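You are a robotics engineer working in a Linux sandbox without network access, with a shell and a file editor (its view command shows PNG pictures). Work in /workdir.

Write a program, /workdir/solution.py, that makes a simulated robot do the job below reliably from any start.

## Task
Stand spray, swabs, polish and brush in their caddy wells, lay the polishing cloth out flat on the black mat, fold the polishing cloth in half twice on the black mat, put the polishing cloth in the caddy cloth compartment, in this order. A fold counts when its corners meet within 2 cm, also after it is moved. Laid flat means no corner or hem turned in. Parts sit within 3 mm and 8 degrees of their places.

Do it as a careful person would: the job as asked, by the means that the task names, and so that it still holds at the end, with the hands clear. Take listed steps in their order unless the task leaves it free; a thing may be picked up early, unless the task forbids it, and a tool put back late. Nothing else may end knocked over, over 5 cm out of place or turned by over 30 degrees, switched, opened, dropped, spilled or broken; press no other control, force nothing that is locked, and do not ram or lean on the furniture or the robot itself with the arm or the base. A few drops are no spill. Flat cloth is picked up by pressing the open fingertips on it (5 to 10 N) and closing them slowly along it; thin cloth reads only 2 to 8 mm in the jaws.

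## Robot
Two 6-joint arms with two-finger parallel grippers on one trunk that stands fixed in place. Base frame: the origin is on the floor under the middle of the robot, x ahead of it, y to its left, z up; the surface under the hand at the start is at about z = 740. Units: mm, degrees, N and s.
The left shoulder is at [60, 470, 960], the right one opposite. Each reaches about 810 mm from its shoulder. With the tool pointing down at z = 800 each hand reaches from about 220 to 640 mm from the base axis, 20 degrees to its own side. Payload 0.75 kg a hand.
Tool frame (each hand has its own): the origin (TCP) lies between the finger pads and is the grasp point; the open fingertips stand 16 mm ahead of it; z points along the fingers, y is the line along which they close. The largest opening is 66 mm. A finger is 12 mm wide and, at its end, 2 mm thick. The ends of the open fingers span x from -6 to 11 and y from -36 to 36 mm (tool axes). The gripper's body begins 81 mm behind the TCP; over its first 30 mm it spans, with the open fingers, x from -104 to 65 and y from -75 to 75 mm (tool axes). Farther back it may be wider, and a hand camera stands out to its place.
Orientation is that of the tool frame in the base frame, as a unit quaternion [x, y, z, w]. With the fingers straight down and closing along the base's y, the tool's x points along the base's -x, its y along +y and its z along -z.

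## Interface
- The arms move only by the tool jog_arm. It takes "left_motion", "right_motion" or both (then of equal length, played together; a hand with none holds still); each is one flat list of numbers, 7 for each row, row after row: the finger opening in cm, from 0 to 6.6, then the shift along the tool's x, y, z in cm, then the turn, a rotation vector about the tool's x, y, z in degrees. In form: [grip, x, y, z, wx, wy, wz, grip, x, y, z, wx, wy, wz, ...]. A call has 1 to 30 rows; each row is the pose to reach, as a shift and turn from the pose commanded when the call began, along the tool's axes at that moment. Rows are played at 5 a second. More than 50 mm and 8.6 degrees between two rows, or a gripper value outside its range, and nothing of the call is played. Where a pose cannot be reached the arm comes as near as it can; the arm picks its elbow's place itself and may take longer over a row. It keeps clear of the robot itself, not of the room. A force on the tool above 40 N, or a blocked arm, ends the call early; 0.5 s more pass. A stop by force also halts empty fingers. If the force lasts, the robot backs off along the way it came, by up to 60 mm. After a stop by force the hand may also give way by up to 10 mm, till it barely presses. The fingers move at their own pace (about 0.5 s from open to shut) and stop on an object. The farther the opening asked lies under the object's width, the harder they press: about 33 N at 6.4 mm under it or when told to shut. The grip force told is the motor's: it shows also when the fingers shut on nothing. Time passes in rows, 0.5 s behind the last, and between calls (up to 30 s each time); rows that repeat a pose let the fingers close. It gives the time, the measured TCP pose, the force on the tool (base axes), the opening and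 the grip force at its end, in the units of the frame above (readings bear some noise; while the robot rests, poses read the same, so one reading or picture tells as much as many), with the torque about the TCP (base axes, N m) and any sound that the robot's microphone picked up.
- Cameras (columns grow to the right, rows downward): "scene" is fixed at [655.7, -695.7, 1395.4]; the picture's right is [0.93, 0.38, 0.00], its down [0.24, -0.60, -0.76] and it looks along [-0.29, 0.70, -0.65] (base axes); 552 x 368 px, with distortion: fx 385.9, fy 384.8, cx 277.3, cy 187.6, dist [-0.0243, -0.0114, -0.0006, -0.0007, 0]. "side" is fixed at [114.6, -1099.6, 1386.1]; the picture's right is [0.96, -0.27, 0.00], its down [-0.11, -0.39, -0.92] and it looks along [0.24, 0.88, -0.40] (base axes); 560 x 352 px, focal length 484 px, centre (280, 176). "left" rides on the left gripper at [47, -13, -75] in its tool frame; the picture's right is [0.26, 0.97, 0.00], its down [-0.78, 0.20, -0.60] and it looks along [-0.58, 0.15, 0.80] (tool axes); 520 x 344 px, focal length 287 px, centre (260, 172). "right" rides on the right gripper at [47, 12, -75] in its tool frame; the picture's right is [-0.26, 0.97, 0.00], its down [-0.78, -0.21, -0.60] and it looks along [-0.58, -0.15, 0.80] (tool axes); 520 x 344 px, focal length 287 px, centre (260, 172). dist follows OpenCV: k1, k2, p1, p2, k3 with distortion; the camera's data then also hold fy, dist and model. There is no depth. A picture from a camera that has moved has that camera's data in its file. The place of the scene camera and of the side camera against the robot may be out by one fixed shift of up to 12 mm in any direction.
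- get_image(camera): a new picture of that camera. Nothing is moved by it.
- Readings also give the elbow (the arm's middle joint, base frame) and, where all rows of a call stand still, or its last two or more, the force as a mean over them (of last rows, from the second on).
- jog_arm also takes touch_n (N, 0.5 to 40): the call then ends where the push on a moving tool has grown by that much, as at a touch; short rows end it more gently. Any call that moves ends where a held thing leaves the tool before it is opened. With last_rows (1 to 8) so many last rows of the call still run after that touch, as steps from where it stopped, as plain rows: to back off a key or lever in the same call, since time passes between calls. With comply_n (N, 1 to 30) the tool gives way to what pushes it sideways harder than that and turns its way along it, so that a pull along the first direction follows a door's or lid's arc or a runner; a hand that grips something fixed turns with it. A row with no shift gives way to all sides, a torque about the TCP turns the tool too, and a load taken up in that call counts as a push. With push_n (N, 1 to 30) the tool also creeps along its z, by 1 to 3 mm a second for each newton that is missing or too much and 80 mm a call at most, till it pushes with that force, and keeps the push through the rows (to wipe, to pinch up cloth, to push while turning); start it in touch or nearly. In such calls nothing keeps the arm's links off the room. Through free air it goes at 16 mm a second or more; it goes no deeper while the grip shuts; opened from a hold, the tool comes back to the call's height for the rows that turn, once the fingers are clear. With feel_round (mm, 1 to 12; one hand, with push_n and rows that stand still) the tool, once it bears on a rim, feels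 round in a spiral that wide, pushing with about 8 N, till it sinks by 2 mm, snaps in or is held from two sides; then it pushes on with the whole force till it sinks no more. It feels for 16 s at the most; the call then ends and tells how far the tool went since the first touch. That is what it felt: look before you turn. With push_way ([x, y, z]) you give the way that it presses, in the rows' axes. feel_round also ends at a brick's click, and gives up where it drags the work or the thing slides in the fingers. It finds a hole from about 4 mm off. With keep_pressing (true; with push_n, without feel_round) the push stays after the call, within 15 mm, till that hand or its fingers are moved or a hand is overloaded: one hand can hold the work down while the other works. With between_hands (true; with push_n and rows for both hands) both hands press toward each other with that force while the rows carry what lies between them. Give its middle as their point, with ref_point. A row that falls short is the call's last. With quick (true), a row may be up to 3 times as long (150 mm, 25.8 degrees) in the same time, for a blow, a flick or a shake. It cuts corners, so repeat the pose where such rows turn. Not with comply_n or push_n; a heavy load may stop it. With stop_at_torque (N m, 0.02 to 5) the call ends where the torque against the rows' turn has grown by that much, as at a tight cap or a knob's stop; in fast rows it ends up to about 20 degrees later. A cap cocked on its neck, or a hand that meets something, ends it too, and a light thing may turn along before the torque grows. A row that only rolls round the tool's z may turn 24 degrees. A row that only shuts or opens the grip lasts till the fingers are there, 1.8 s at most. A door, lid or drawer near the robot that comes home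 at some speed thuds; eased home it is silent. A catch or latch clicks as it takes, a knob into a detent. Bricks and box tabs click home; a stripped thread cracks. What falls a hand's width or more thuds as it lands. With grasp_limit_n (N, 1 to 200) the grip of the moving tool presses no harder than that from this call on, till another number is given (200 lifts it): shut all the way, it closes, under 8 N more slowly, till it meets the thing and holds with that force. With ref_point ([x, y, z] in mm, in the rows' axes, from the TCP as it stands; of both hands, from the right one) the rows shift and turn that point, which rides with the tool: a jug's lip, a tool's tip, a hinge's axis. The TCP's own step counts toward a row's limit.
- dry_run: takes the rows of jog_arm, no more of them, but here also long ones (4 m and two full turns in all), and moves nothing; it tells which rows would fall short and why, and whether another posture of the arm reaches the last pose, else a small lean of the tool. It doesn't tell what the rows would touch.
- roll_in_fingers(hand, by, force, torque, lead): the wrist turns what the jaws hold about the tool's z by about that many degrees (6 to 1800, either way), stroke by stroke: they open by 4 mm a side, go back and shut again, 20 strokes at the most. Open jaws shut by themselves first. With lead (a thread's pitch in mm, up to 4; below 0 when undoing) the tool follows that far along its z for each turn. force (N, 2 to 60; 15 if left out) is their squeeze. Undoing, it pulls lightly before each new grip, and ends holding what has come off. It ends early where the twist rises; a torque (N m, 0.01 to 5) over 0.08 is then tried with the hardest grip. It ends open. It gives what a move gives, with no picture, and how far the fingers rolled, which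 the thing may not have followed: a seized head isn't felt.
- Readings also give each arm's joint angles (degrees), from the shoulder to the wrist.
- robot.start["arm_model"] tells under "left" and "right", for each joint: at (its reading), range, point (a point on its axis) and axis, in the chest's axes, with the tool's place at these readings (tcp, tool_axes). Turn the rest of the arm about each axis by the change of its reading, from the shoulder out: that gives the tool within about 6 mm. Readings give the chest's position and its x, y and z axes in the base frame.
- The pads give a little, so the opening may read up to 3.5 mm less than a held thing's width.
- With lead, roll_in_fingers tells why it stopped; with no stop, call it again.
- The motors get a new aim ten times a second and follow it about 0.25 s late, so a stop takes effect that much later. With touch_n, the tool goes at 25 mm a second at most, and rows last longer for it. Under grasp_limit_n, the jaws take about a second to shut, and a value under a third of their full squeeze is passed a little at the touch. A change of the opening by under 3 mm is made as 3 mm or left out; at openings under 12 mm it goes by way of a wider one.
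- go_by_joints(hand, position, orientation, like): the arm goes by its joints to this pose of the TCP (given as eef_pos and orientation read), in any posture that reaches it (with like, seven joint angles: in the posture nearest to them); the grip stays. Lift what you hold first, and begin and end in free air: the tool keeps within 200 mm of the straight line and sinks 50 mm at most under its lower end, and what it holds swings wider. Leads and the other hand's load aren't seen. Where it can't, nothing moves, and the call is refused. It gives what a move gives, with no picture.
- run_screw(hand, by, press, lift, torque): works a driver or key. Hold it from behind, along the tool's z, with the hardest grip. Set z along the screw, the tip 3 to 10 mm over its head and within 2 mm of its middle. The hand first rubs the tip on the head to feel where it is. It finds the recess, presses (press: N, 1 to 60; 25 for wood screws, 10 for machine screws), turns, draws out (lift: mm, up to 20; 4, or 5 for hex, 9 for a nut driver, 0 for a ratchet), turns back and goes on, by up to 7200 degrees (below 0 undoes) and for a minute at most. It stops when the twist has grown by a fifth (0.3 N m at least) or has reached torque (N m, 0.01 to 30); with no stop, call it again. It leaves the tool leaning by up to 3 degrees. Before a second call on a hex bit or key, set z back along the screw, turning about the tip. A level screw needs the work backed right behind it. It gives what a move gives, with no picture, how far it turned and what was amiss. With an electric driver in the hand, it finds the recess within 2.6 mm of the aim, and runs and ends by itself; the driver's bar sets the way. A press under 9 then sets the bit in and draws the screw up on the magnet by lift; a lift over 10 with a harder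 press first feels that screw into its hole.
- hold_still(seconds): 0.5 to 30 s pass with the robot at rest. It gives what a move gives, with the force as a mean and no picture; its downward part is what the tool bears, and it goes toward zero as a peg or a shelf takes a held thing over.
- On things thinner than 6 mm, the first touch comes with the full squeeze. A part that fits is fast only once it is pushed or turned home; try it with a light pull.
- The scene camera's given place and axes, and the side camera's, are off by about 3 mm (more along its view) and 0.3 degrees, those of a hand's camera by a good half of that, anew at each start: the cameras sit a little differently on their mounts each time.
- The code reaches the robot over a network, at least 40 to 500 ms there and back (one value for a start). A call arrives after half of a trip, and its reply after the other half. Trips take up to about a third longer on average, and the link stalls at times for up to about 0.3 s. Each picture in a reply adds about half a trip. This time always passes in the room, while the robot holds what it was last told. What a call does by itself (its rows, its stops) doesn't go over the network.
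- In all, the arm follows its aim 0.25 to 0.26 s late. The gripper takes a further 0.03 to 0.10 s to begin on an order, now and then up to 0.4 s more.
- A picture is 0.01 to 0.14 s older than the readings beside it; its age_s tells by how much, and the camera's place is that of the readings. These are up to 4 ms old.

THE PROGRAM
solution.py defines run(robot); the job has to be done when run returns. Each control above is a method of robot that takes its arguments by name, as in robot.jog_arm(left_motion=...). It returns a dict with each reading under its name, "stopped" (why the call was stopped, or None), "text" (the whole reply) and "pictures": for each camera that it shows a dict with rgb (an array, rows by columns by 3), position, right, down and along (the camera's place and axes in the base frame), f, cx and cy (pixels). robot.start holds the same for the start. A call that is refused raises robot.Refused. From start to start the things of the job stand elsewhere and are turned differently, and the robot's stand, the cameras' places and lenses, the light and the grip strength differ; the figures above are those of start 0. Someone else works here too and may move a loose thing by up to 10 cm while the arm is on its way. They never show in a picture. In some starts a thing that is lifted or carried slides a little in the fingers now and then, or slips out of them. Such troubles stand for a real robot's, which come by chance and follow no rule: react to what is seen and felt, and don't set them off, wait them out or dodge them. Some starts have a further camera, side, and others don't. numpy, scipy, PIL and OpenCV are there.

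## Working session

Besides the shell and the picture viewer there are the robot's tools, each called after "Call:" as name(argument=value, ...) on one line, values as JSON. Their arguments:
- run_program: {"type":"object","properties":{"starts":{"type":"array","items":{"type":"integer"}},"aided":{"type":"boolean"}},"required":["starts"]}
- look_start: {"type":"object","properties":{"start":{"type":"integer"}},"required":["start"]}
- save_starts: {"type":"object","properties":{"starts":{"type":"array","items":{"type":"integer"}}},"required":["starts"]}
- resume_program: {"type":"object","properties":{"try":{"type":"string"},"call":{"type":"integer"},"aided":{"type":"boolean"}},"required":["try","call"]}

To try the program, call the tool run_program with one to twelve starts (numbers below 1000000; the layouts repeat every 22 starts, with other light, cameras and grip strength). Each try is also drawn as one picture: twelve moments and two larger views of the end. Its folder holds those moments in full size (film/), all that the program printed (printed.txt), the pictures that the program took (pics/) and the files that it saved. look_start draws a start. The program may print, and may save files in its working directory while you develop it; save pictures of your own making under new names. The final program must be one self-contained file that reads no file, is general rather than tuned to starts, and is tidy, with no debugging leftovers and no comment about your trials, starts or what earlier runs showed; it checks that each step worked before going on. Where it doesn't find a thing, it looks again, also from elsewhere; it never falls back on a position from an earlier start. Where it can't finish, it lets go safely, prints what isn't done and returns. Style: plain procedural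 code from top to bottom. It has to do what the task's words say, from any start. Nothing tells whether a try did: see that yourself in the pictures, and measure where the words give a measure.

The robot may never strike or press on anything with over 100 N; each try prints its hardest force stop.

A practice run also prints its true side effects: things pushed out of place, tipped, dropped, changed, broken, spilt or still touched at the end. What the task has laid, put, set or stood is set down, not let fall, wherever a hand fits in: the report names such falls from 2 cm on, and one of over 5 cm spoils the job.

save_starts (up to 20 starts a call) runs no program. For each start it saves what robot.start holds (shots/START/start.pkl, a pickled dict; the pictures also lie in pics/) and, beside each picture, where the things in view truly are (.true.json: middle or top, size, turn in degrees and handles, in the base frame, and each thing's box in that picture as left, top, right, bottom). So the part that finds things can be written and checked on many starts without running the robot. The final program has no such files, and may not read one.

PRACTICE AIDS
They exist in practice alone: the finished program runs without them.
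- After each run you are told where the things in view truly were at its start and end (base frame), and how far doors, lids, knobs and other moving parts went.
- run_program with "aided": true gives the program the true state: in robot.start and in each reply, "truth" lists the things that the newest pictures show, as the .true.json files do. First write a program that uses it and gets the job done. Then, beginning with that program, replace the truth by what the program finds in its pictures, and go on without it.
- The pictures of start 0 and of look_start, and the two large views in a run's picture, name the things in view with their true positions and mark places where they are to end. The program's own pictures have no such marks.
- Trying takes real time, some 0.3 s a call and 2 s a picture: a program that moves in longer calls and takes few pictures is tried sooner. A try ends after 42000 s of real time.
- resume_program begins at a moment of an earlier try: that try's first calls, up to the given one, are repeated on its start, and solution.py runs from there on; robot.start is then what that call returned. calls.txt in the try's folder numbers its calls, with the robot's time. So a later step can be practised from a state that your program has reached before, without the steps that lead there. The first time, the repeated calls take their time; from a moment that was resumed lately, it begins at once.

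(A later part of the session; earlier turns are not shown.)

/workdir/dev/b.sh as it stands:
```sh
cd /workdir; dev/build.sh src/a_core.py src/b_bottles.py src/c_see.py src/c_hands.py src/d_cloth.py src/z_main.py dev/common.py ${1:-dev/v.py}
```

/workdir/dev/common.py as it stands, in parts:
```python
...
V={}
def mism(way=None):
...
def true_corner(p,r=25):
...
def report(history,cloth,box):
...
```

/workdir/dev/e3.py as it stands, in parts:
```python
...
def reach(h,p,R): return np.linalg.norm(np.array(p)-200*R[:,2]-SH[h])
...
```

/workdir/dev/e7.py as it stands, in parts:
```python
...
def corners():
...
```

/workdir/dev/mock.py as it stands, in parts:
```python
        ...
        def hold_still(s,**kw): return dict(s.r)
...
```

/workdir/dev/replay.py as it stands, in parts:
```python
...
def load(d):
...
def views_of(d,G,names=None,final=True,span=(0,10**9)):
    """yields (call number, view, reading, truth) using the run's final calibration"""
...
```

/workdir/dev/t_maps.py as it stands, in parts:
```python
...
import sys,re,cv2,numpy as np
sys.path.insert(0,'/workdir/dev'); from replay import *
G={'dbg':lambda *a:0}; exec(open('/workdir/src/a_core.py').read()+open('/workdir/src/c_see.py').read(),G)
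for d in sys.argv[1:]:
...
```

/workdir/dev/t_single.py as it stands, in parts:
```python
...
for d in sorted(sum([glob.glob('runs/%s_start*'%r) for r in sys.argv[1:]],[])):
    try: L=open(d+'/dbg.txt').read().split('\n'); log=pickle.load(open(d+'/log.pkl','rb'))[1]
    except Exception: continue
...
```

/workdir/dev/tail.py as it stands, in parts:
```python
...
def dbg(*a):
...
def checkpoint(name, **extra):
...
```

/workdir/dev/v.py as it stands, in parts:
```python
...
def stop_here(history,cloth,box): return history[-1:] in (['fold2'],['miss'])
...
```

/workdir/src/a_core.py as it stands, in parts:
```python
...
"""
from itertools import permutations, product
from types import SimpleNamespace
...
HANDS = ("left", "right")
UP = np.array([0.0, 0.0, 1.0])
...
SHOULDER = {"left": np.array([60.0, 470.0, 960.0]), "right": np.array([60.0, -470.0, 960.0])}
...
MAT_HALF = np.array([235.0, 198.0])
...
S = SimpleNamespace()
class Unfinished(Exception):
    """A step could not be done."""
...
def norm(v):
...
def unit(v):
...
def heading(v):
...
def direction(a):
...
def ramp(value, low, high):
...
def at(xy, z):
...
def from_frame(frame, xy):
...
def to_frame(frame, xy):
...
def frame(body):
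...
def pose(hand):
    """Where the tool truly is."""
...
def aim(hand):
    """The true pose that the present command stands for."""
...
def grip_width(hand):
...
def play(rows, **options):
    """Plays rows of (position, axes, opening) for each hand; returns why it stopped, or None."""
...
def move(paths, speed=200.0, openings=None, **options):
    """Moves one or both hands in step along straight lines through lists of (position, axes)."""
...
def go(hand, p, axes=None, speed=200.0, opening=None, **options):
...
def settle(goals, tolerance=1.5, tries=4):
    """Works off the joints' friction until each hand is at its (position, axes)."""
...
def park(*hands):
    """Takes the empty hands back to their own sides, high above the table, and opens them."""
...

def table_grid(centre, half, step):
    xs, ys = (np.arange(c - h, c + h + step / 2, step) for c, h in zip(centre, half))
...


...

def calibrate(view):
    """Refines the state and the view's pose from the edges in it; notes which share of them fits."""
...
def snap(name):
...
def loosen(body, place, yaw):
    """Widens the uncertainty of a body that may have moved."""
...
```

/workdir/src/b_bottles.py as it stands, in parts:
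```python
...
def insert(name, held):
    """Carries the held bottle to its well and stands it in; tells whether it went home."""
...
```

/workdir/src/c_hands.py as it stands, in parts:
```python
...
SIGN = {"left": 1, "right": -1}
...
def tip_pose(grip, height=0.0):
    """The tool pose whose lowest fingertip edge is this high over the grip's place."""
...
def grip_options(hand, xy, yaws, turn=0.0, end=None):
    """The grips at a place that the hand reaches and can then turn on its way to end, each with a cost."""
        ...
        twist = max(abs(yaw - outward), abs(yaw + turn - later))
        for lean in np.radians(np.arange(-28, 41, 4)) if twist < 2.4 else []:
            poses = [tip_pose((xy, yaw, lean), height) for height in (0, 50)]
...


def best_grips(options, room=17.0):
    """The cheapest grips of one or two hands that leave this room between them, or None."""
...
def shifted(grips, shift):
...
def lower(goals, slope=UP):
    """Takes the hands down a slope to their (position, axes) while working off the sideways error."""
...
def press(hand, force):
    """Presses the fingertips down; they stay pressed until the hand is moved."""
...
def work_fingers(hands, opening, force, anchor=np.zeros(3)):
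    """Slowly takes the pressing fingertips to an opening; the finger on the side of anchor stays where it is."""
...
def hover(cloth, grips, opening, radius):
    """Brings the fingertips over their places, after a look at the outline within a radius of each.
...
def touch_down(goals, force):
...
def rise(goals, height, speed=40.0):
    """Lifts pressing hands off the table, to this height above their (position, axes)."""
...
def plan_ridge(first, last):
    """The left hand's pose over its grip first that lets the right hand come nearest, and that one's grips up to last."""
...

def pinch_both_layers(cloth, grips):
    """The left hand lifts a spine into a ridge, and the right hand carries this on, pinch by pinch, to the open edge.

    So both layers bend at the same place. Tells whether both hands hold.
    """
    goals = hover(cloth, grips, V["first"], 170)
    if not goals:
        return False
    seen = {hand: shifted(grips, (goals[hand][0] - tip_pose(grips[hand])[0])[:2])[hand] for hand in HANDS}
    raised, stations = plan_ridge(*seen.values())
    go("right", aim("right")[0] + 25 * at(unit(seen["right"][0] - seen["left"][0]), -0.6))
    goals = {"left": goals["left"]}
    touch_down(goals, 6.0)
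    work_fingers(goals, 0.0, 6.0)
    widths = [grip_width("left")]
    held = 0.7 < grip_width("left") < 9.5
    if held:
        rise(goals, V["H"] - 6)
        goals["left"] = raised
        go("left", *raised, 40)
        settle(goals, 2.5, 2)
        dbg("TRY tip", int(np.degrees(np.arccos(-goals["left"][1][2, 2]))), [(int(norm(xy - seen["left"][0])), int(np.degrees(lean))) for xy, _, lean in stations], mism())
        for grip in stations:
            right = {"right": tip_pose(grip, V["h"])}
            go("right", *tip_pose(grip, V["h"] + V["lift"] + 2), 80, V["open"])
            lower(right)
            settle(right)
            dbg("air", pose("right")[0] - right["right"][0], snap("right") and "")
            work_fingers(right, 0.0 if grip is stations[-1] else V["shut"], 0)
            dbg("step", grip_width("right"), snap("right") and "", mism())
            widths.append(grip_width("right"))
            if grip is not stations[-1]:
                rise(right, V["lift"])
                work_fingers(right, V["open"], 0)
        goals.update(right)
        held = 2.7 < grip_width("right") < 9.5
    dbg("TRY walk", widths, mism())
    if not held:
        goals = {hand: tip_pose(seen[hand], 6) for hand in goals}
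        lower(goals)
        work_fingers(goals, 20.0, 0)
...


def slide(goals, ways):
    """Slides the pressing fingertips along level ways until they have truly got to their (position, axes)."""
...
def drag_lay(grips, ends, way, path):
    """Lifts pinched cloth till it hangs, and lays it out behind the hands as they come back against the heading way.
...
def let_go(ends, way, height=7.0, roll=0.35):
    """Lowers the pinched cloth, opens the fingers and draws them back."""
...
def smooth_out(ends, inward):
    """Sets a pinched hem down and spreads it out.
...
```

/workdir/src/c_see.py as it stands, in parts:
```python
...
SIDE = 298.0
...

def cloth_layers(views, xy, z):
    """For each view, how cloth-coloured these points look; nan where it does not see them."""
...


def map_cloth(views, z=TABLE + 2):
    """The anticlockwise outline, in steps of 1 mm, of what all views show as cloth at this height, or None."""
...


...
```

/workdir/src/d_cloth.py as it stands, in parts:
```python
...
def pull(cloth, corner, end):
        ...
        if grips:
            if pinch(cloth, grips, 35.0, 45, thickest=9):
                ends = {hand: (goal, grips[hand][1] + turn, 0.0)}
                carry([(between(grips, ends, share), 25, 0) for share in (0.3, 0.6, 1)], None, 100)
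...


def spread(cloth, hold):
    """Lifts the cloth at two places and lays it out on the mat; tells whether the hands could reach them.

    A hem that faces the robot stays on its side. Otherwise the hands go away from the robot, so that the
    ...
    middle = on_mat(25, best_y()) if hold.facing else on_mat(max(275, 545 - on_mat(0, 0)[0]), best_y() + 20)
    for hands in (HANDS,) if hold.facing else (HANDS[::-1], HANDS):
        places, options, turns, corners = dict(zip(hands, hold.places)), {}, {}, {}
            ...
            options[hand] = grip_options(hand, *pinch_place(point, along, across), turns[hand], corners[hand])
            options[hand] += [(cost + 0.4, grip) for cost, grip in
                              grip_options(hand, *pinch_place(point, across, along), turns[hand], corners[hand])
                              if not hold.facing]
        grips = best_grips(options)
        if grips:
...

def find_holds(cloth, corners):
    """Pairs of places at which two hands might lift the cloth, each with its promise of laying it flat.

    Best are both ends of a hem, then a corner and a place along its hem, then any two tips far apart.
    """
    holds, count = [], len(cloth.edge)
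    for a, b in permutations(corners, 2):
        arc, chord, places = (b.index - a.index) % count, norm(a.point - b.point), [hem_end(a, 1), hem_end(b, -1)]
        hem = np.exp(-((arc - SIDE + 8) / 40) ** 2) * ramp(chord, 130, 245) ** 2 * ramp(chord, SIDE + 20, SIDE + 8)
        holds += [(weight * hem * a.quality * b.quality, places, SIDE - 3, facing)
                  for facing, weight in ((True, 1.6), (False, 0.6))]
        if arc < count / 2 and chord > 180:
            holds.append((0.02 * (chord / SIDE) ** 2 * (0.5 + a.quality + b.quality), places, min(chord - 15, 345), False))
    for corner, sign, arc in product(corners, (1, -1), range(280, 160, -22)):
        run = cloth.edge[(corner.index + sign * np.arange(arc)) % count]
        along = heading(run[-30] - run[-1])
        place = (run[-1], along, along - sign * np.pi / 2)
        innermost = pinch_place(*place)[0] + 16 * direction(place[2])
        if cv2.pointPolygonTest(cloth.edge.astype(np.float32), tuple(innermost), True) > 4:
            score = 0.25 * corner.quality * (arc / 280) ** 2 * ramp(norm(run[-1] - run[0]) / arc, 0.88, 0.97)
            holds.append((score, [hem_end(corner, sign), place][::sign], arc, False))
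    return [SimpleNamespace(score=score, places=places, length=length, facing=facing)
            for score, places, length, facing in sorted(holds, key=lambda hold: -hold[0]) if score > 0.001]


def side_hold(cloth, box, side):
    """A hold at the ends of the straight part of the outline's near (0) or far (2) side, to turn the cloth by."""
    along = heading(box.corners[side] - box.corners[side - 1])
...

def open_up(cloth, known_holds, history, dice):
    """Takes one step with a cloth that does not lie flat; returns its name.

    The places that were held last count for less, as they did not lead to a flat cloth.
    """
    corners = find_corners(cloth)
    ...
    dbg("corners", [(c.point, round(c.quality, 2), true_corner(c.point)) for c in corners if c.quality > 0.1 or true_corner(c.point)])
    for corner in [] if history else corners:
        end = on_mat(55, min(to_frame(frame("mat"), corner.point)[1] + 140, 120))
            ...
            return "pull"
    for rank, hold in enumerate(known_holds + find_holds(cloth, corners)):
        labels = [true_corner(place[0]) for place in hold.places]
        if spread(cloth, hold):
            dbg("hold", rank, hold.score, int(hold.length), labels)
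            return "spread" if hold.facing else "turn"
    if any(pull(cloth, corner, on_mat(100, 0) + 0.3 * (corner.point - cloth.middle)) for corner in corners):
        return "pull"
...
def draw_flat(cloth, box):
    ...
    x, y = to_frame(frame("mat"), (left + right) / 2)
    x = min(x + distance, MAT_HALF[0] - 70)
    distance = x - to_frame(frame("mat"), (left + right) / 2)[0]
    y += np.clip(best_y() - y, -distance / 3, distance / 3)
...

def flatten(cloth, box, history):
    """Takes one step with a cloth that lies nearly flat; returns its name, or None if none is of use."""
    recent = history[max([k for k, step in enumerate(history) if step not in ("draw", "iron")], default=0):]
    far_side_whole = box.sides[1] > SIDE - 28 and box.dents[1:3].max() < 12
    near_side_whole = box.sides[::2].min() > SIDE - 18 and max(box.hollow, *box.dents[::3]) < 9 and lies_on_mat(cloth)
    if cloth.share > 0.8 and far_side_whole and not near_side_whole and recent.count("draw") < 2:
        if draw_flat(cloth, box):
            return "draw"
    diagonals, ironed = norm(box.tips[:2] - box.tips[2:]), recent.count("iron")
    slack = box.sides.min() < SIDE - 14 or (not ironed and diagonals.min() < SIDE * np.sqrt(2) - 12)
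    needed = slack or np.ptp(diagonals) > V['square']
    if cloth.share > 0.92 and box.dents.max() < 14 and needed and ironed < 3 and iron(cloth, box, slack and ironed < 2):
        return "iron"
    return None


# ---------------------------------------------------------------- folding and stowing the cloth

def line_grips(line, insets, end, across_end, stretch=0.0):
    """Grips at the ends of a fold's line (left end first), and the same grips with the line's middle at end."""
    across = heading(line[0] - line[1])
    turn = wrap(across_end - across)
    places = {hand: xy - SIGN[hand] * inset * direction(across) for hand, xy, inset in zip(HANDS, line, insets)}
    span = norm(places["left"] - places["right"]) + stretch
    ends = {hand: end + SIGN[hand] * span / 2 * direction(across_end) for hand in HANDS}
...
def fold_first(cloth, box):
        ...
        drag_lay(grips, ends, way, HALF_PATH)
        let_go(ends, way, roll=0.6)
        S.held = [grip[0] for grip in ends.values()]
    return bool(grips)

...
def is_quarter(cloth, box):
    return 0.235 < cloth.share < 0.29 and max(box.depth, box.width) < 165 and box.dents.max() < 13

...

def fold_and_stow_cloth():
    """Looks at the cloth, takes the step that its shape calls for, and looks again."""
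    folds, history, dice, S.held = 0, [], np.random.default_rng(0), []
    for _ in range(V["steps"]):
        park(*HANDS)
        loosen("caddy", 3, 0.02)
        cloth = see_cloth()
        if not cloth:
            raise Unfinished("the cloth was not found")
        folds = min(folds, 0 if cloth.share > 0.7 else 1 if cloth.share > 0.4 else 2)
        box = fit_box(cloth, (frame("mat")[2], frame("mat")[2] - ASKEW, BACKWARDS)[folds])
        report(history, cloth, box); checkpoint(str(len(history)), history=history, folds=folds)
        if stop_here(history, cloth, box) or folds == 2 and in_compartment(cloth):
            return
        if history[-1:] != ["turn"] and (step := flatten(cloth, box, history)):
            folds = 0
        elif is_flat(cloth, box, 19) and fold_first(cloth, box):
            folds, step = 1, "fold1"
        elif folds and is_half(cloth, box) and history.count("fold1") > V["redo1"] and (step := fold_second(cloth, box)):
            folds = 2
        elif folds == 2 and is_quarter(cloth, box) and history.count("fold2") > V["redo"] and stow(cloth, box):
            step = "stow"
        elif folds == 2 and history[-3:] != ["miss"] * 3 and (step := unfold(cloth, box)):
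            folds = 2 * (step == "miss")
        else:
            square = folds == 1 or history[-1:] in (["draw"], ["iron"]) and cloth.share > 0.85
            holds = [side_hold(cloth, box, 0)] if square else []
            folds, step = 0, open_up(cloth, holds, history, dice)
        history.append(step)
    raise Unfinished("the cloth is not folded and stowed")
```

```bash
cd /workdir && cat > dev/t_doubt.py <<'E'
"""corner doubt (view disagreement) against true corner height/offset for nearly flat states"""
import sys,re,cv2,numpy as np,ast
sys.path.insert(0,'/workdir/dev'); from replay import *
G={'dbg':lambda *a:0}; exec(open('/workdir/src/a_core.py').read()+open('/workdir/src/c_see.py').read(),G); globals().update({k:G[k] for k in('norm','unit','table_grid','cloth_layers','fit_box','map_cloth','frame','calibrate')})
for d in sys.argv[1:]:
    for m in re.finditer(r'\[(\d+) t\d+\] SEE (draw|iron|spread) s([\d.]+) .* top(\d+) .*\((\[\[.*\]\])',open(d+'/dbg.txt').read()):
        if float(m[3])<0.965: continue
        call=int(m[1]); vs=[calibrate(v[1]) for v in list(views_of(d,G,('left','right'),span=(call-11,call)))[-4:]]
        cl=map_cloth(vs); box=fit_box(cl,frame('mat')[2]); T=np.array(ast.literal_eval(m[5])); out=''
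        disc=table_grid((0,0),(30,30),1.0).reshape(-1,2); disc=disc[norm(disc)<30]
        for c,dent in zip(box.corners,box.dents):
            L=cloth_layers(vs,c+disc,742.); lo,hi=np.fmin.reduce(L),np.fmax.reduce(L); t=T[norm(T[:,:2]-c).argmin()]
            out+=' | %3d d%2d z%2d'%(np.nansum((hi-lo)>0.7),dent,t[2]-740)
        print(d[5:].replace('start',''),call,m[2][:4],'top'+m[4],out,flush=True)
E
timeout 550 python dev/t_doubt.py runs/036_start{85,86,79,66,67} runs/035_start44 runs/039_start{110,112,116,120,122,128} runs/038_start{88,89,90,91} 2>&1 | cut -c1-120
```

```text
036_85 346 draw top21  |  10 d 7 z 1 |   5 d 3 z 2 |   0 d 3 z 1 |   0 d27 z 1
036_85 501 draw top15  |  20 d 4 z 1 |   0 d 4 z 1 |   0 d 0 z13 |   3 d 9 z 2
036_86 439 spre top26  |  36 d 5 z 2 |   0 d 5 z 1 |  84 d10 z26 |   0 d14 z 3
036_86 477 draw top26  |  26 d 4 z 2 |   0 d 4 z 1 |   0 d21 z26 |   9 d 5 z 3
036_79 302 spre top12  |   6 d10 z 1 |   0 d 8 z 1 |   0 d 3 z 1 |   3 d 6 z 1
036_79 340 draw top10  |   8 d11 z 1 |   0 d 3 z 1 |   0 d 4 z 1 |  18 d 4 z 1
036_79 379 draw top8  |  13 d 9 z 1 |   0 d 4 z 1 |   0 d18 z 1 |  15 d 4 z 1
036_79 410 iron top7  |  33 d 5 z 1 |   0 d 3 z 1 |   0 d 0 z 1 |  16 d 0 z 1
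036_79 837 draw top11  |   9 d 9 z 1 |  40 d 1 z 4 |   0 d 2 z 1 |   2 d 7 z 1
036_66 333 draw top10  |  15 d11 z 2 |   0 d 3 z 1 |   0 d 3 z 1 |   3 d 7 z 2
036_66 374 iron top11  |   0 d 6 z 2 |   0 d 1 z 1 |   0 d 2 z 1 |   8 d 0 z 1
036_67 295 spre top18  |  11 d15 z 1 |   0 d 7 z 2 |   0 d 2 z 1 |   9 d11 z 1
036_67 333 draw top13  |  40 d 8 z 3 |   0 d 4 z 1 |   0 d 2 z 1 |   0 d 3 z 1
036_67 373 iron top10  |   0 d 3 z 3 |   0 d 0 z 2 |   0 d 1 z 1 |  27 d 0 z 1
035_44 337 draw top10  |  11 d 9 z 1 |   0 d 3 z 1 |   0 d17 z 1 |   5 d 7 z 1
035_44 378 iron top7  |  20 d 4 z 1 |   1 d10 z 1 |   0 d 1 z 1 |   9 d 1 z 1
035_44 669 draw top29  |  11 d 9 z 1 | 675 d20 z29 |   0 d 1 z 3 |   0 d 5 z 1
039_110 212 draw top17  |  15 d 8 z 1 |   1 d 4 z 1 |   0 d33 z 1 |   4 d 8 z 1
039_110 253 iron top7  |   0 d 4 z 1 |   0 d 0 z 1 |   0 d 3 z 1 |   4 d 0 z 1
039_112 173 draw top10  |   7 d10 z 1 |   0 d 6 z 2 |   0 d 1 z 1 |   1 d 7 z 2
039_112 214 iron top6  |   8 d 3 z 1 |   0 d 2 z 2 |   0 d 1 z 1 |   7 d 1 z 1
039_116 218 draw top18  |   4 d11 z 1 |   2 d 0 z 3 |   0 d 1 z 1 |  15 d 6 z 1
039_116 259 iron top7  |  18 d 4 z 1 |   0 d 0 z 4 |   0 d 0 z 1 |  10 d 0 z 1
039_120 293 spre top11  |  16 d12 z 1 |   3 d 5 z 1 |   0 d 2 z 2 |  11 d 4 z 1
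039_120 334 iron top6  |  30 d 4 z 1 |   0 d 5 z 1 |   0 d 1 z 2 |   1 d 1 z 1
039_122 215 draw top11  |   4 d11 z 1 | 169 d 2 z 9 |   0 d 0 z 1 |   0 d 7 z 2
039_122 256 iron top8  |  15 d 4 z 1 |   0 d 5 z 8 |   0 d 1 z 1 |  20 d 0 z 1
039_128 217 draw top13  |  26 d 7 z 1 |   0 d 3 z 1 |   0 d 2 z 1 |   4 d 5 z 3
038_88 211 draw top11  |  31 d12 z10 |   0 d 4 z 1 |   0 d 2 z 1 |  12 d 2 z 1
038_88 252 iron top9  |   0 d 5 z 9 |   0 d 1 z 1 |   0 d 1 z 1 |  19 d 0 z 1
038_89 217 draw top11  |   4 d10 z 1 |   0 d 3 z 1 |   0 d 7 z 1 |  15 d 4 z 1
038_89 258 iron top7  |  16 d 4 z 1 |   0 d 3 z 1 |   0 d 1 z 1 |   5 d 0 z 1
038_90 134 spre top12  |  11 d 9 z 1 |   0 d 5 z 2 |   0 d 3 z 1 |  33 d 5 z 1
038_90 172 draw top8  |  11 d 8 z 1 |   0 d 3 z 2 |   0 d 1 z 1 |   0 d 3 z 1
038_91 209 draw top10  |   4 d12 z 1 |   0 d 3 z 1 |   0 d 2 z 1 |   3 d 3 z 1
038_91 240 iron top7  |  24 d 4 z 1 |   0 d 1 z 1 |   0 d 1 z 1 |   5 d 3 z 1
```

```bash
cd /workdir && cat dev/t_mock.py | head -70; cat > dev/t_reach1.py <<'E'
import sys,pickle,numpy as np,glob,json
G={'dbg':lambda *a:0,'V':{}}; exec(''.join(open(f'src/{n}.py').read() for n in ('a_core','c_see','c_hands','d_cloth')),G); globals().update(G)
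st,_=pickle.load(open('runs/039_start112/cp_4.pkl','rb')); vars(S).update(st); print(frame('mat'),frame('caddy'),np.degrees(S.x[:6]).round(1))
G['pinch']=lambda *a,**k:False
for y in (30,15,0,-15,-30):
    out=''
    for x in range(-60,41,10):
        c=from_frame(np.r_[from_frame(frame('mat'),(x,y)),-0.13],[(-149,-149),(149,-149),(149,149),(-149,149)])
        out+=' %d'%fold_first(SimpleNamespace(middle=c.mean(0)),SimpleNamespace(corners=c,yaw=-0.13,sides=np.full(4,296.)))
    print(y,out)
E
python dev/t_reach1.py
```

```text
"""offline check of the cloth stage: perfect arms, drawn pictures, scripted cloth"""
exec(open('dev/mock.py').read())
import cv2,time,traceback
OUT={}
for s,n,lo,edge,*_ in pickle.load(open('view/corners.pkl','rb')): OUT.setdefault(int(s),[]).append(edge)
CAM={'left':([47,-13,-75],[0.26,0.97,0],[-0.78,0.2,-0.6],[-0.58,0.15,0.8]),'right':([47,12,-75],[-0.26,0.97,0],[-0.78,-0.21,-0.6],[-0.58,-0.15,0.8])}
for st in [int(a) for a in sys.argv[1:]] or [0,2,3,9,11,17,20]:
    os.getcwd=lambda:f'start{st}'
    G={}; exec(compile(open('/workdir/solution.py').read(),'sol','exec'),G); m,T=setup(G,st); S=G['S']; print('==',st); t0=time.time()
    W={'poly':OUT.get(st,OUT[0])[0]}
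    def fm(): t=T['black mat']; S.x[30:33]=[*t['top'][:2],np.radians(t['yaw']+90)]; S.x[33:36]=[*G['from_frame'](S.x[30:33],(0,345)),S.x[32]]
    def get_image(camera):
        pic=dict(m.start['pictures'][camera])
        if camera in CAM:
            p,a=m.P[camera]; pic.update(position=p+a@CAM[camera][0],**{k:a@v for k,v in zip(('right','down','along'),CAM[camera][1:])})
        v=G['make_view'](camera,pic); im=np.full(pic['rgb'].shape,70,np.uint8); poly=W['poly']
        poly=np.concatenate([np.linspace(a,b,8) for a,b in zip(poly,np.roll(poly,-1,0))])
        cv2.fillPoly(im,[np.int32(G['project'](v,G['at'](poly,742)).clip(-5000,5000)*16)],(110,180,240),shift=4); pic['rgb']=im
        return {'pictures':{camera:pic}}
    m.get_image=get_image
    def rect(xy,yaw,d,w): return G['from_frame'](np.r_[xy,yaw],[(0,-w/2),(d,-w/2),(d,w/2),(0,w/2)])
    def hook(name,after):
        f=G[name]
        def g(*a,**k):
            r=f(*a,**k); after(r,*a); return r
        G[name]=g
    def laid(r,grips,ends,way,path,*a):
        mid=np.mean([e[0] for e in ends.values()],0); L=path[0][0]
        print('   laid',L,{h:(np.round(g[0]),np.round(np.degrees(g[1:]))) for h,g in grips.items()})
        W['poly']=rect(mid-6*G['direction'](way),way,*(((272,296) if len(G['_OUT'])%2 else (286,296)) if L>300 else (149,149) if len(ends)==1 or np.linalg.norm(ends['left'][0]-ends['right'][0])<200 else (149,297)))
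    hook('drag_lay',laid)
    hook('stow',lambda r,*a:(print('   stow',r,[o for o in G['_OUT'] if 'route' in o][-1][8:]),W.update(poly=rect(G['from_frame'](S.x[33:36],(-75,-40)),S.x[35],150,150))))
    hook('pull',lambda r,*a:r and (print('   pull'),W.update(poly=OUT.get(st,OUT[0])[1])))
    hook('draw_flat',lambda r,*a:r and (print('   draw',G['_OUT'][-4][-150:] if 0 else [o for o in G['_OUT'] if 'draw_flat' in o][-1].replace('array','')[10:]),W.update(poly=rect(G['on_mat'](25,15),S.x[32],297,297))))
    G.update(calibrate=lambda v:v,find_mat=fm,tcloth=lambda:0,truth=lambda n:None,mism=lambda *a:'',local=lambda *a:'',find_caddy=lambda:0,stand_bottle=lambda n:0,checkpoint=lambda *a,**k:0)
    m.r['text']=''
    try: G['_run'](m)
    except Exception as e: print('  EXC',repr(e),[f.lineno for f in traceback.extract_tb(e.__traceback__)])
    print('   t',int(m.r['time_s']),'calls',m.n,'cpu',int(time.time()-t0)); open('view/mock.txt','w').write('\n'.join(G['_OUT']))
if os.environ.get('SHOW'):
    W['poly']=rect(G['on_mat'](25,15),S.x[32],297,297); cl=G['see_cloth'](); print(cl.share,len(cl.unseen),len(cl.views))
    cv2.imwrite('view/a.png',np.hstack([(v.rgb*(0.5+0.5*v.free[...,None]))[::2,::2,::-1] for v in cl.views[:4]]))
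[ 4.95891542e+02 -1.26599835e+02 -1.06218274e-01] [ 5.32423305e+02  2.17233267e+02 -1.05959446e-01] [ 0.1 -0.3  0.2 -1.2 -0.8 -0.4]
30  1 1 1 1 1 1 1 1 0 0 0
15  1 1 1 1 1 1 1 0 0 0 0
0  1 1 1 1 1 1 1 0 0 0 0
-15  1 1 1 1 1 1 0 0 0 0 0
-30  1 1 1 1 1 0 0 0 0 0 0
```

```bash
cd /workdir
python dev/near.py view/a.png 6 100,40,440,260 0.7 right 'runs/039_start120:air|step' 'runs/039_start111:air|step' 'runs/039_start116:air|step' 'runs/039_start122:air|step'
```

```text
(no output)
```

View /workdir/view/a.png

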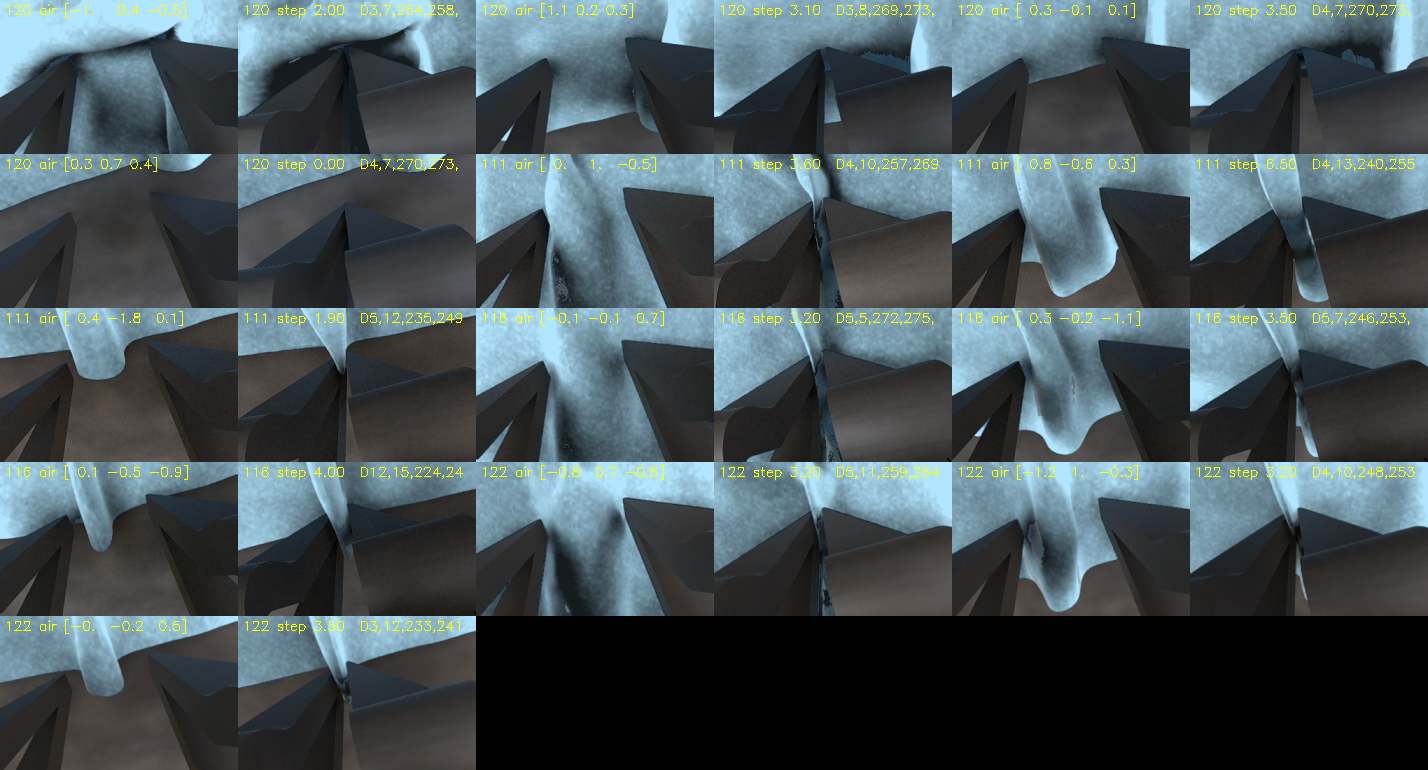

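```bash
cd /workdir && for f in a_core c_see c_hands d_cloth; do cp src/$f.py dev/bak_${f}_039.py; done && python - <<'E'
import re
def sub(path,a,b,n=1):
    s=open(path).read(); assert s.count(a)>=1,(path,a); open(path,'w').write(s.replace(a,b,n))
def func(path,name,new):
    s=open(path).read(); m=re.search(r'^def %s\(.*?(?=^def |^# ---|\Z)'%name,s,re.S|re.M); assert m,name
    open(path,'w').write(s[:m.start()]+(new.strip('\n')+'\n\n\n' if new else '')+s[m.end():])
H='src/c_hands.py'; D='src/d_cloth.py'
func(H,'pinch','''
def put_back(goals, opening):
    """Sets down what the fingers have caught, and spreads it out again."""
    lower(goals)
    work_fingers(goals, 16.0, 0)
    for hand in goals:
        press(hand, 6.0)
    work_fingers(goals, opening, 6.0)
    rise(goals, 28)


def pinch(cloth, grips, opening, radius, force=7.0, thickest=5.0, anchor=np.zeros(3)):
    """Presses the open fingertips on the cloth and closes them along it; tells whether every hand holds it."""
    def holds(most):
        return all(0.7 < grip_width(hand) < most for hand in grips)

    goals = hover(cloth, grips, opening, radius)
    if not goals:
        return False
    touch_down(goals, force)
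    work_fingers(grips, 0.0, force, anchor)
    goals = {hand: (p + anchor * opening / 2, axes) for hand, (p, axes) in goals.items()}
    if max(map(grip_width, grips)) > thickest:
        dbg("thick", [grip_width(hand) for hand in grips])
        play({hand: [(*aim(hand), 0.0)] * 10 for hand in grips})
    dbg("shut", [grip_width(hand) for hand in grips])
    if holds(thickest + 1):
        rise(goals, 28)
    if holds(thickest):
        return True
    dbg("TRY put back", [grip_width(hand) for hand in grips], mism())
    put_back(goals, opening + 10)
    return False
''')
func(H,'pinch_both_layers','''
def pinch_both_layers(cloth, grips):
    """The left hand lifts a spine into a ridge, and the right hand carries this on, pinch by pinch, to the open edge.

    So both layers bend at the same place. Tells whether both hands hold.
    """
    goals = hover(cloth, grips, V["first"], 170)
    if not goals:
        return False
    seen = {hand: shifted(grips, (goals[hand][0] - tip_pose(grips[hand])[0])[:2])[hand] for hand in HANDS}
    raised, stations = plan_ridge(*seen.values())
    go("right", aim("right")[0] + 25 * at(unit(seen["right"][0] - seen["left"][0]), 0.4))
    left = {"left": goals["left"]}
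    touch_down(left, 6.0)
    work_fingers(left, 0.0, 6.0)
    dbg("shut", grip_width("left"))
    if not 0.7 < grip_width("left") < 9.5:
        put_back(left, V["first"] + 6)
        return False
    rise(left, V["H"] - 6)
    go("left", *raised, 40)
    settle({"left": raised}, 2.5, 2)
    dbg("TRY tip", int(np.degrees(np.arccos(-raised[1][2, 2]))), [int(norm(xy - seen["left"][0])) for xy, _, lean in stations], mism())
    for height in (V["h"], V["h"] - 4):
        p, axes = tip_pose(stations[0], height + V["lift"] + 2)
        go("right", p - 26 * axes[:, 2], axes, 80, V["open"])
        for grip in stations:
            right = {"right": tip_pose(grip, height)}
            go("right", *tip_pose(grip, height + V["lift"] + 2), 60)
            lower(right)
            settle(right)
            dbg("air", pose("right")[0] - right["right"][0], snap("right") and "")
            work_fingers(right, 0.0 if grip is stations[-1] else V["shut"], 0)
            dbg("step", grip_width("right"), snap("right") and "", mism())
            if grip is stations[-1]: dbg("TRY walk", grip_width("right"), mism())
            if grip is stations[-1] and 2.7 < grip_width("right") < 9.5:
                return True
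            rise(right, V["lift"])
            work_fingers(right, V["open"], 0)
        go("right", *tip_pose(stations[-1], 55), 60)
    put_back(left, 62.0)
    return False
''')
sub(D,'''def spread(cloth, hold):
    """Lifts the cloth at two places and lays it out on the mat; tells whether the hands could reach them.
''','''def make_hold(score, places, length, facing, crosswise=None, thickest=9.0):
    """Two places to lift the cloth by, anticlockwise, with the promise of laying it flat and the length between them.

    crosswise is the added cost of closing along the hem rather than across it; None rules that out.
    """
    crosswise = 0.4 if crosswise is None and not facing else crosswise
    return SimpleNamespace(score=score, places=places, length=length, facing=facing, crosswise=crosswise,
                           thickest=thickest)


def spread(cloth, hold, goal=None):
    """Lifts the cloth at two places and lays it out on the mat; returns the step's name, or None if out of reach.
''')
sub(D,'''    for hands in (HANDS,) if hold.facing''','''    middle, yaw = goal or (middle, yaw)
    for hands in (HANDS,) if hold.facing''')
sub(D,'''            options[hand] += [(cost + 0.4, grip) for cost, grip in
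                              grip_options(hand, *pinch_place(point, across, along), turns[hand], corners[hand])
                              if not hold.facing]
''','''            if hold.crosswise is not None:
                options[hand] += [(cost + hold.crosswise, grip) for cost, grip in
                                  grip_options(hand, *pinch_place(point, across, along), turns[hand], corners[hand])]
''')
s=open(D).read(); a=s.index("            if pinch(cloth, grips, 35.0, 45, thickest=9):\n                ends = {hand: (from_frame"); b=s.index("def find_holds")
s=s[:a]+'''            if not pinch(cloth, grips, 35.0, 45, thickest=hold.thickest):
                return "miss"
            ends = {hand: (from_frame(np.r_[corners[hand], turns[hand]], xy - places[hand][0]), start + turns[hand], 0)
                    for hand, (xy, start, _) in grips.items()}
            level = best_grips({hand: grip_options(hand, xy, [end]) for hand, (xy, end, _) in ends.items()})
            way = yaw if hold.facing else yaw + np.pi
            drag_lay(grips, level or ends, way, SPREAD_PATH)
            if level:
                smooth_out(level, way)
            else:
                let_go(ends, yaw, roll=0.0)
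            S.held = list(corners.values())
            return "spread" if hold.facing else "turn"
    return None


'''+s[b:]; open(D,'w').write(s)
func(D,'find_holds','''
def find_holds(cloth, corners):
    """Pairs of places at which two hands might lift the cloth.

    Best are both ends of a hem, then a corner and a place along its hem, then any two tips far apart.
    """
    holds, count = [], len(cloth.edge)

    def add(weights, score, places, length):
        holds.extend(make_hold(weight * score, places, length, facing) for weight, facing in zip(weights, (True, False)))

    for a, b in permutations(corners, 2):
        arc, chord, places = (b.index - a.index) % count, norm(a.point - b.point), [hem_end(a, 1), hem_end(b, -1)]
        hem = np.exp(-((arc - SIDE + 8) / 40) ** 2) * ramp(chord, 130, 245) ** 2 * ramp(chord, SIDE + 20, SIDE + 8)
        add((1.6, 0.6), hem * a.quality * b.quality, places, SIDE - 3)
        if arc < count / 2 and chord > 180:
            add((0.006, 0.02), (chord / SIDE) ** 2 * (0.5 + a.quality + b.quality), places, min(chord - 15, 335))
    for corner, sign, arc in product(corners, (1, -1), range(280, 160, -22)):
        run = cloth.edge[(corner.index + sign * np.arange(arc)) % count]
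        along = heading(run[-30] - run[-1])
        place = (run[-1], along, along - sign * np.pi / 2)
        innermost = pinch_place(*place)[0] + 16 * direction(place[2])
        if cv2.pointPolygonTest(cloth.edge.astype(np.float32), tuple(innermost), True) > 4:
            score = corner.quality * (arc / 280) ** 2 * ramp(norm(run[-1] - run[0]) / arc, 0.88, 0.97)
            add((0.07, 0.25), score, [hem_end(corner, sign), place][::sign], arc)
    return [hold for hold in holds if hold.score > 0.001]
''')
func(D,'side_hold','''
def side_hold(cloth, box, side, score, facing, deeper=0.0, **options):
    """A hold at the ends of the straight part of the outline's near (0) or far (2) side, or that much deeper."""
    along = heading(box.corners[side] - box.corners[side - 1])
    across = along + np.pi / 2
    run, off = to_frame(np.r_[box.corners[side], along], cloth.edge).T
    first, last = (cloth.edge[(sign * run - 4 * np.abs(off)).argmax()] + deeper * direction(across) for sign in (-1, 1))
    places = [(first, along, across), (last, along + np.pi, across)]
    return make_hold(score, places, min(norm(last - first), SIDE) - 3, facing, **options)
''')
sub(D,'''    for rank, hold in enumerate(known_holds + find_holds(cloth, corners)):
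        labels = [true_corner(place[0]) for place in hold.places]
        if spread(cloth, hold):
            dbg("hold", rank, hold.score, int(hold.length), labels)
            return "spread" if hold.facing else "turn"
''','''    holds = find_holds(cloth, corners)
    if last == "turn" and cloth.share > 0.6:
        holds.append(side_hold(cloth, box, 0, 0.08, True))
    elif last in ("draw", "iron") and cloth.share > 0.85:
        holds.append(side_hold(cloth, box, 0, 9, near_side_whole(box, 13) and dice.random() < 0.7))
    holds.sort(key=lambda hold: -hold.score * (0.02 if last == "turn" and not hold.facing else 1))
    for rank, hold in enumerate(holds):
        labels = [true_corner(place[0]) for place in hold.places]
        if step := spread(cloth, hold):
            dbg("hold", rank, hold.score, int(hold.length), labels)
            return step
''')
sub(D,'def open_up(cloth, known_holds, history, dice):','''def near_side_whole(box, most):
    return box.sides[::2].min() > SIDE - 18 and max(box.hollow, *box.dents[::3]) < most


def open_up(cloth, box, last, dice):''')
sub(D,'''    The places that were held last count for less, as they did not lead to a flat cloth.
''','''    The places that were held last count for less, as they did not lead to a flat cloth. A turn has
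    brought fresh corners near, so the next step spreads the cloth from there.
''')
sub(D,'for corner in [] if history else corners:','for corner in [] if last else corners:')
sub(D,'''    x = min(x + distance, MAT_HALF[0] - 70)
''','''    x = next(x for x in np.arange(min(x + distance, MAT_HALF[0] - 70), -400, -4)
             if norm(from_frame(frame("mat"), (x - SIDE / 2, best_y() + SIDE / 2)) - SHOULDER["left"][:2]) < 626)
''')
func(D,'iron','''
def iron(cloth, box, right, stretch, sweep):
    """Presses on the ends of the diagonal from the near (0) or far (1) right corner, and draws them apart.

    With stretch this takes out the creases between them; without, it only pulls the cloth square.
    On its way to the far corner the fingertip sweeps outward over this distance, to lay it down if it stands up.
    """
    diagonals = norm(box.tips[:2] - box.tips[2:])
    out = unit(box.tips[right + 2] - box.tips[right])
    options = {hand: [] for hand in HANDS}
    for hand, inset in product(HANDS, (9,) if stretch else (9, 25, 45)):
        xy = box.tips[right + 1 + SIGN[hand]] - inset * SIGN[hand] * out
        end = xy + (20 if stretch else 4) * SIGN[hand] * out
        options[hand] += [(cost + inset, (xy, *grip[1:]))
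                          for cost, grip in grip_options(hand, end, [heading(xy - SHOULDER[hand][:2])])[:2]]
    grips = best_grips(options)
    goals = grips and hover(cloth, grips, 0.0, 60)
    if goals:
        ways = {hand: SIGN[hand] * at(out, 0) for hand in HANDS}
        if sweep:
            inner = {hand: (p - sweep * (hand == HANDS[right]) * ways[hand], axes) for hand, (p, axes) in goals.items()}
            move({hand: [(p + 35 * UP, axes)] for hand, (p, axes) in inner.items()})
            lower(inner)
            move({hand: [goal] for hand, goal in goals.items()}, 25)
            settle(goals, 2.5, 2)
        touch_down(goals, 8.0 if stretch else 4.0)
        distance = 22 if stretch else max(diagonals[1 - right] - diagonals[right], 0) / 4 + 1.5
        if stretch:
            move({hand: [(aim(hand)[0] + distance * ways[hand], aim(hand)[1])] for hand in HANDS}, 12)
        else:
            slide({hand: (pose(hand)[0] + distance * ways[hand], None) for hand in HANDS}, ways)
        S.reading = S.robot.hold_still(seconds=2)
        dbg("ironed", right, stretch, sweep, mism())
        rise({hand: (p + distance * ways[hand], axes) for hand, (p, axes) in goals.items()}, 28, 20)
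        S.ironed.append(right)
    return bool(grips)
''')
func(D,'flatten','''
def flatten(cloth, box, history):
    """Takes one step with a cloth that lies nearly flat; returns its name, or None if none is of use."""
    recent = list(takewhile(lambda step: step in ("draw", "iron"), history[::-1]))
    S.ironed = S.ironed if "iron" in recent else []
    far_side_whole = box.sides[1] > SIDE - 28 and box.dents[1:3].max() < (24 if "turn" in history else 12)
    if cloth.share > 0.8 and far_side_whole and not (near_side_whole(box, 9) and lies_on_mat(cloth)):
        if recent.count("draw") < 2 and draw_flat(cloth, box):
            return "draw"
    if cloth.share < 0.92 or box.dents[::3].max() > 14 or box.dents.max() > 24 or recent.count("iron") > 3:
        return None
    diagonals = norm(box.tips[:2] - box.tips[2:])
    slack = (box.sides.min() < SIDE - 14 or box.hollow > 10 or box.dents.max() > 12
             or not S.ironed and diagonals.min() < SIDE * np.sqrt(2) - 12)
    creased = "turn" in history or "unfold" in history
    for right in diagonals.argsort():
        shorter = right == diagonals.argmin()
        sweep = 45 * (creased and right not in S.ironed or box.dents[2 - right] > 12)
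        if sweep or shorter and (slack or np.ptp(diagonals) > V['square']):
            for stretch in sorted({bool(shorter and slack and len(S.ironed) < 2), False}, reverse=True):
                if iron(cloth, box, right, stretch, sweep):
                    return "iron"
    return None
''')
func(D,'unfold','''
def unfold(cloth, box, folds, misses):
    """Opens the last fold again: spreads the cloth from the free hem of its top layer. Returns the step's name.

    Two layers in the jaws would stay folded, so after such a miss the hands pinch deeper and the other way round.
    """
    facing = direction(box.yaw)[0] < 0.4
    deeper = 12.5 * ((folds == 2) + 2 * (not facing) + misses)
    hold = side_hold(cloth, box, 2, 9, facing, deeper, crosswise=0.4 * (-1) ** misses,
                     thickest=2.95 if folds == 1 and misses < 2 else 9.0)
    goal = (on_mat(25 + deeper, np.clip(40 - frame("mat")[1], 0, 105)), -0.12) if folds == 2 else None
    step = spread(cloth, hold, goal)
    dbg("TRY unfold", facing, deeper, int(hold.length), step)
    if step == "spread" and folds == 2:
        S.hem_way, step = -0.12 - np.pi / 2, "unfold"
    return step
''')
sub(D,'''        let_go(ends, way, roll=0.6)
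        S.held = [grip[0] for grip in ends.values()]
''','''        let_go(ends, way, roll=0.6)
        S.held, S.hem_way = [grip[0] for grip in ends.values()], way
''')
sub(D,"max(box.depth, box.width) < 165 and box.dents.max() < 13","max(box.depth, box.width) < 164.5 and box.dents[2] < 10 and box.dents.max() < 18")
func(D,'fold_and_stow_cloth','''
def fold_and_stow_cloth():
    """Looks at the cloth, takes the step that its shape calls for, and looks again."""
    folds, history, dice = 0, [], np.random.default_rng(0)
    S.held, S.ironed, S.hem_way = [], [], frame("mat")[2] - ASKEW
    for _ in range(V["steps"]):
        park(*HANDS)
        loosen("caddy", 3, 0.02)
        cloth = see_cloth()
        if not cloth:
            raise Unfinished("the cloth was not found")
        folds = min(folds, 0 if cloth.share > 0.7 else 1 if cloth.share > 0.38 else 2)
        box = fit_box(cloth, (frame("mat")[2], S.hem_way, BACKWARDS)[folds])
        misses = len(list(takewhile(lambda step: step == "miss", history[::-1])))
        last = history[-1 - misses] if len(history) > misses else None
        report(history, cloth, box); checkpoint(str(len(history)), history=history, folds=folds)
        if stop_here(history, cloth, box) or folds == 2 and in_compartment(cloth):
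            return
        if last != "turn" and (step := flatten(cloth, box, history)):
            folds = 0
        elif is_flat(cloth, box, 19) and fold_first(cloth, box):
            folds, step = 1, "fold1"
        elif last == "fold1" and misses < 2 and is_half(cloth, box) and history.count("fold1") > V["redo1"] and (step := fold_second(cloth, box)):
            folds = 2
        elif folds == 2 and is_quarter(cloth, box) and history.count("fold2") > V["redo"] and stow(cloth, box):
            step = "stow"
        elif folds and misses < 4 and (step := unfold(cloth, box, folds, misses)):
            folds *= step in ("miss", "unfold")
        else:
            folds, step = 0, open_up(cloth, fit_box(cloth, frame("mat")[2]), last, dice)
        history.append(step)
    raise Unfinished("the cloth is not folded and stowed")
''')
s=open(D).read().rstrip('\n')+'\n'; open(D,'w').write(s)
sub('src/a_core.py','import permutations, product','import permutations, product, takewhile')
sub(H,'if twist < 2.4 else','if twist < 2.6 else')
E
cat dev/mock.py | head -40
```

```text
"""offline kinematic check of solution.py: perfect arms, scripted vision"""
import pickle,json,sys,os,numpy as np
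def setup(G,st):
    start=pickle.load(open(f'/workdir/shots/{st%22}/start.pkl','rb')); R=G['Rotation']
    T={}
    for c in ('scene','left','right'):
        t=json.load(open(f'/workdir/shots/{st%22}/pics/000_{c}.true.json'))
        for a in (t if isinstance(t,list) else t['things']): T[a['name']]=a
    class M:
        Refused=Exception
        def __init__(s):
            s.start=start; s.r=dict(start,stopped=None,pictures={}); s.P={h:(np.array(start[h+'_eef_pos']),R.from_quat(start[h+'_orientation']).as_matrix()) for h in G['HANDS']}; s.n=0; s.q={}; s.seen=set()
        def jog_arm(s,**kw):
            s.n+=1; rows={h:np.reshape(kw[h+'_motion'],(-1,7)) for h in s.P if h+'_motion' in kw}; P0=dict(s.P); warn=set()
            for i in range(len(next(iter(rows.values())))):
                for h in rows:
                    r=rows[h][i]; p,a=P0[h]; p,a=p+a@r[1:4]*10,a@G['rot'](np.radians(r[4:]))
                    if np.linalg.norm(p-s.P[h][0])>50 or np.linalg.norm(G['rotvec'](a@s.P[h][1].T))>0.15: warn.add('step '+h)
                    s.P[h]=(p,a); q=np.degrees(G['inverse'](h,p,a)); d=np.linalg.norm(p-200*a[:,2]-G['SHOULDER'][h])
                    if (p-200*a[:,2])[0]<218 and abs((p-200*a[:,2])[1])<300 and (p-200*a[:,2])[2]<1045: warn.add('trunk '+h)
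                    if d>600 or q[1]>69 or not 4<q[4]<125 or abs(q[5])>172 or (h in s.q and np.abs(q-s.q[h]).max()>40): warn.add(f'{h} d{d//20*20} q{(q//20*20).astype(int)}')
                    s.q[h]=q; qq=q*[-1,1,1,-1,1,-1] if h=='left' else q
                    s.r.update({h+'_eef_pos':list(p),h+'_orientation':list(R.from_matrix(a).as_quat()),h+'_joint angles':[qq[0],qq[1],0,*qq[2:]],h+'_grip_width':max(r[0]*10,3.5)})
                if G['hand_gap'](*s.P.values())<19: warn.add('hands close %d'%(G['hand_gap'](*s.P.values())//2*2))
            s.r['time_s']+=0.2*(i+1)+0.5
            if warn and not warn<=s.seen: s.seen|=warn; print('  call',s.n,sorted(warn)[:3],[f.lineno for f in __import__('traceback').extract_stack()[:-1] if f.filename=='sol'])
            return dict(s.r)
        def hold_still(s,**kw): return dict(s.r)
    return M(),T
```

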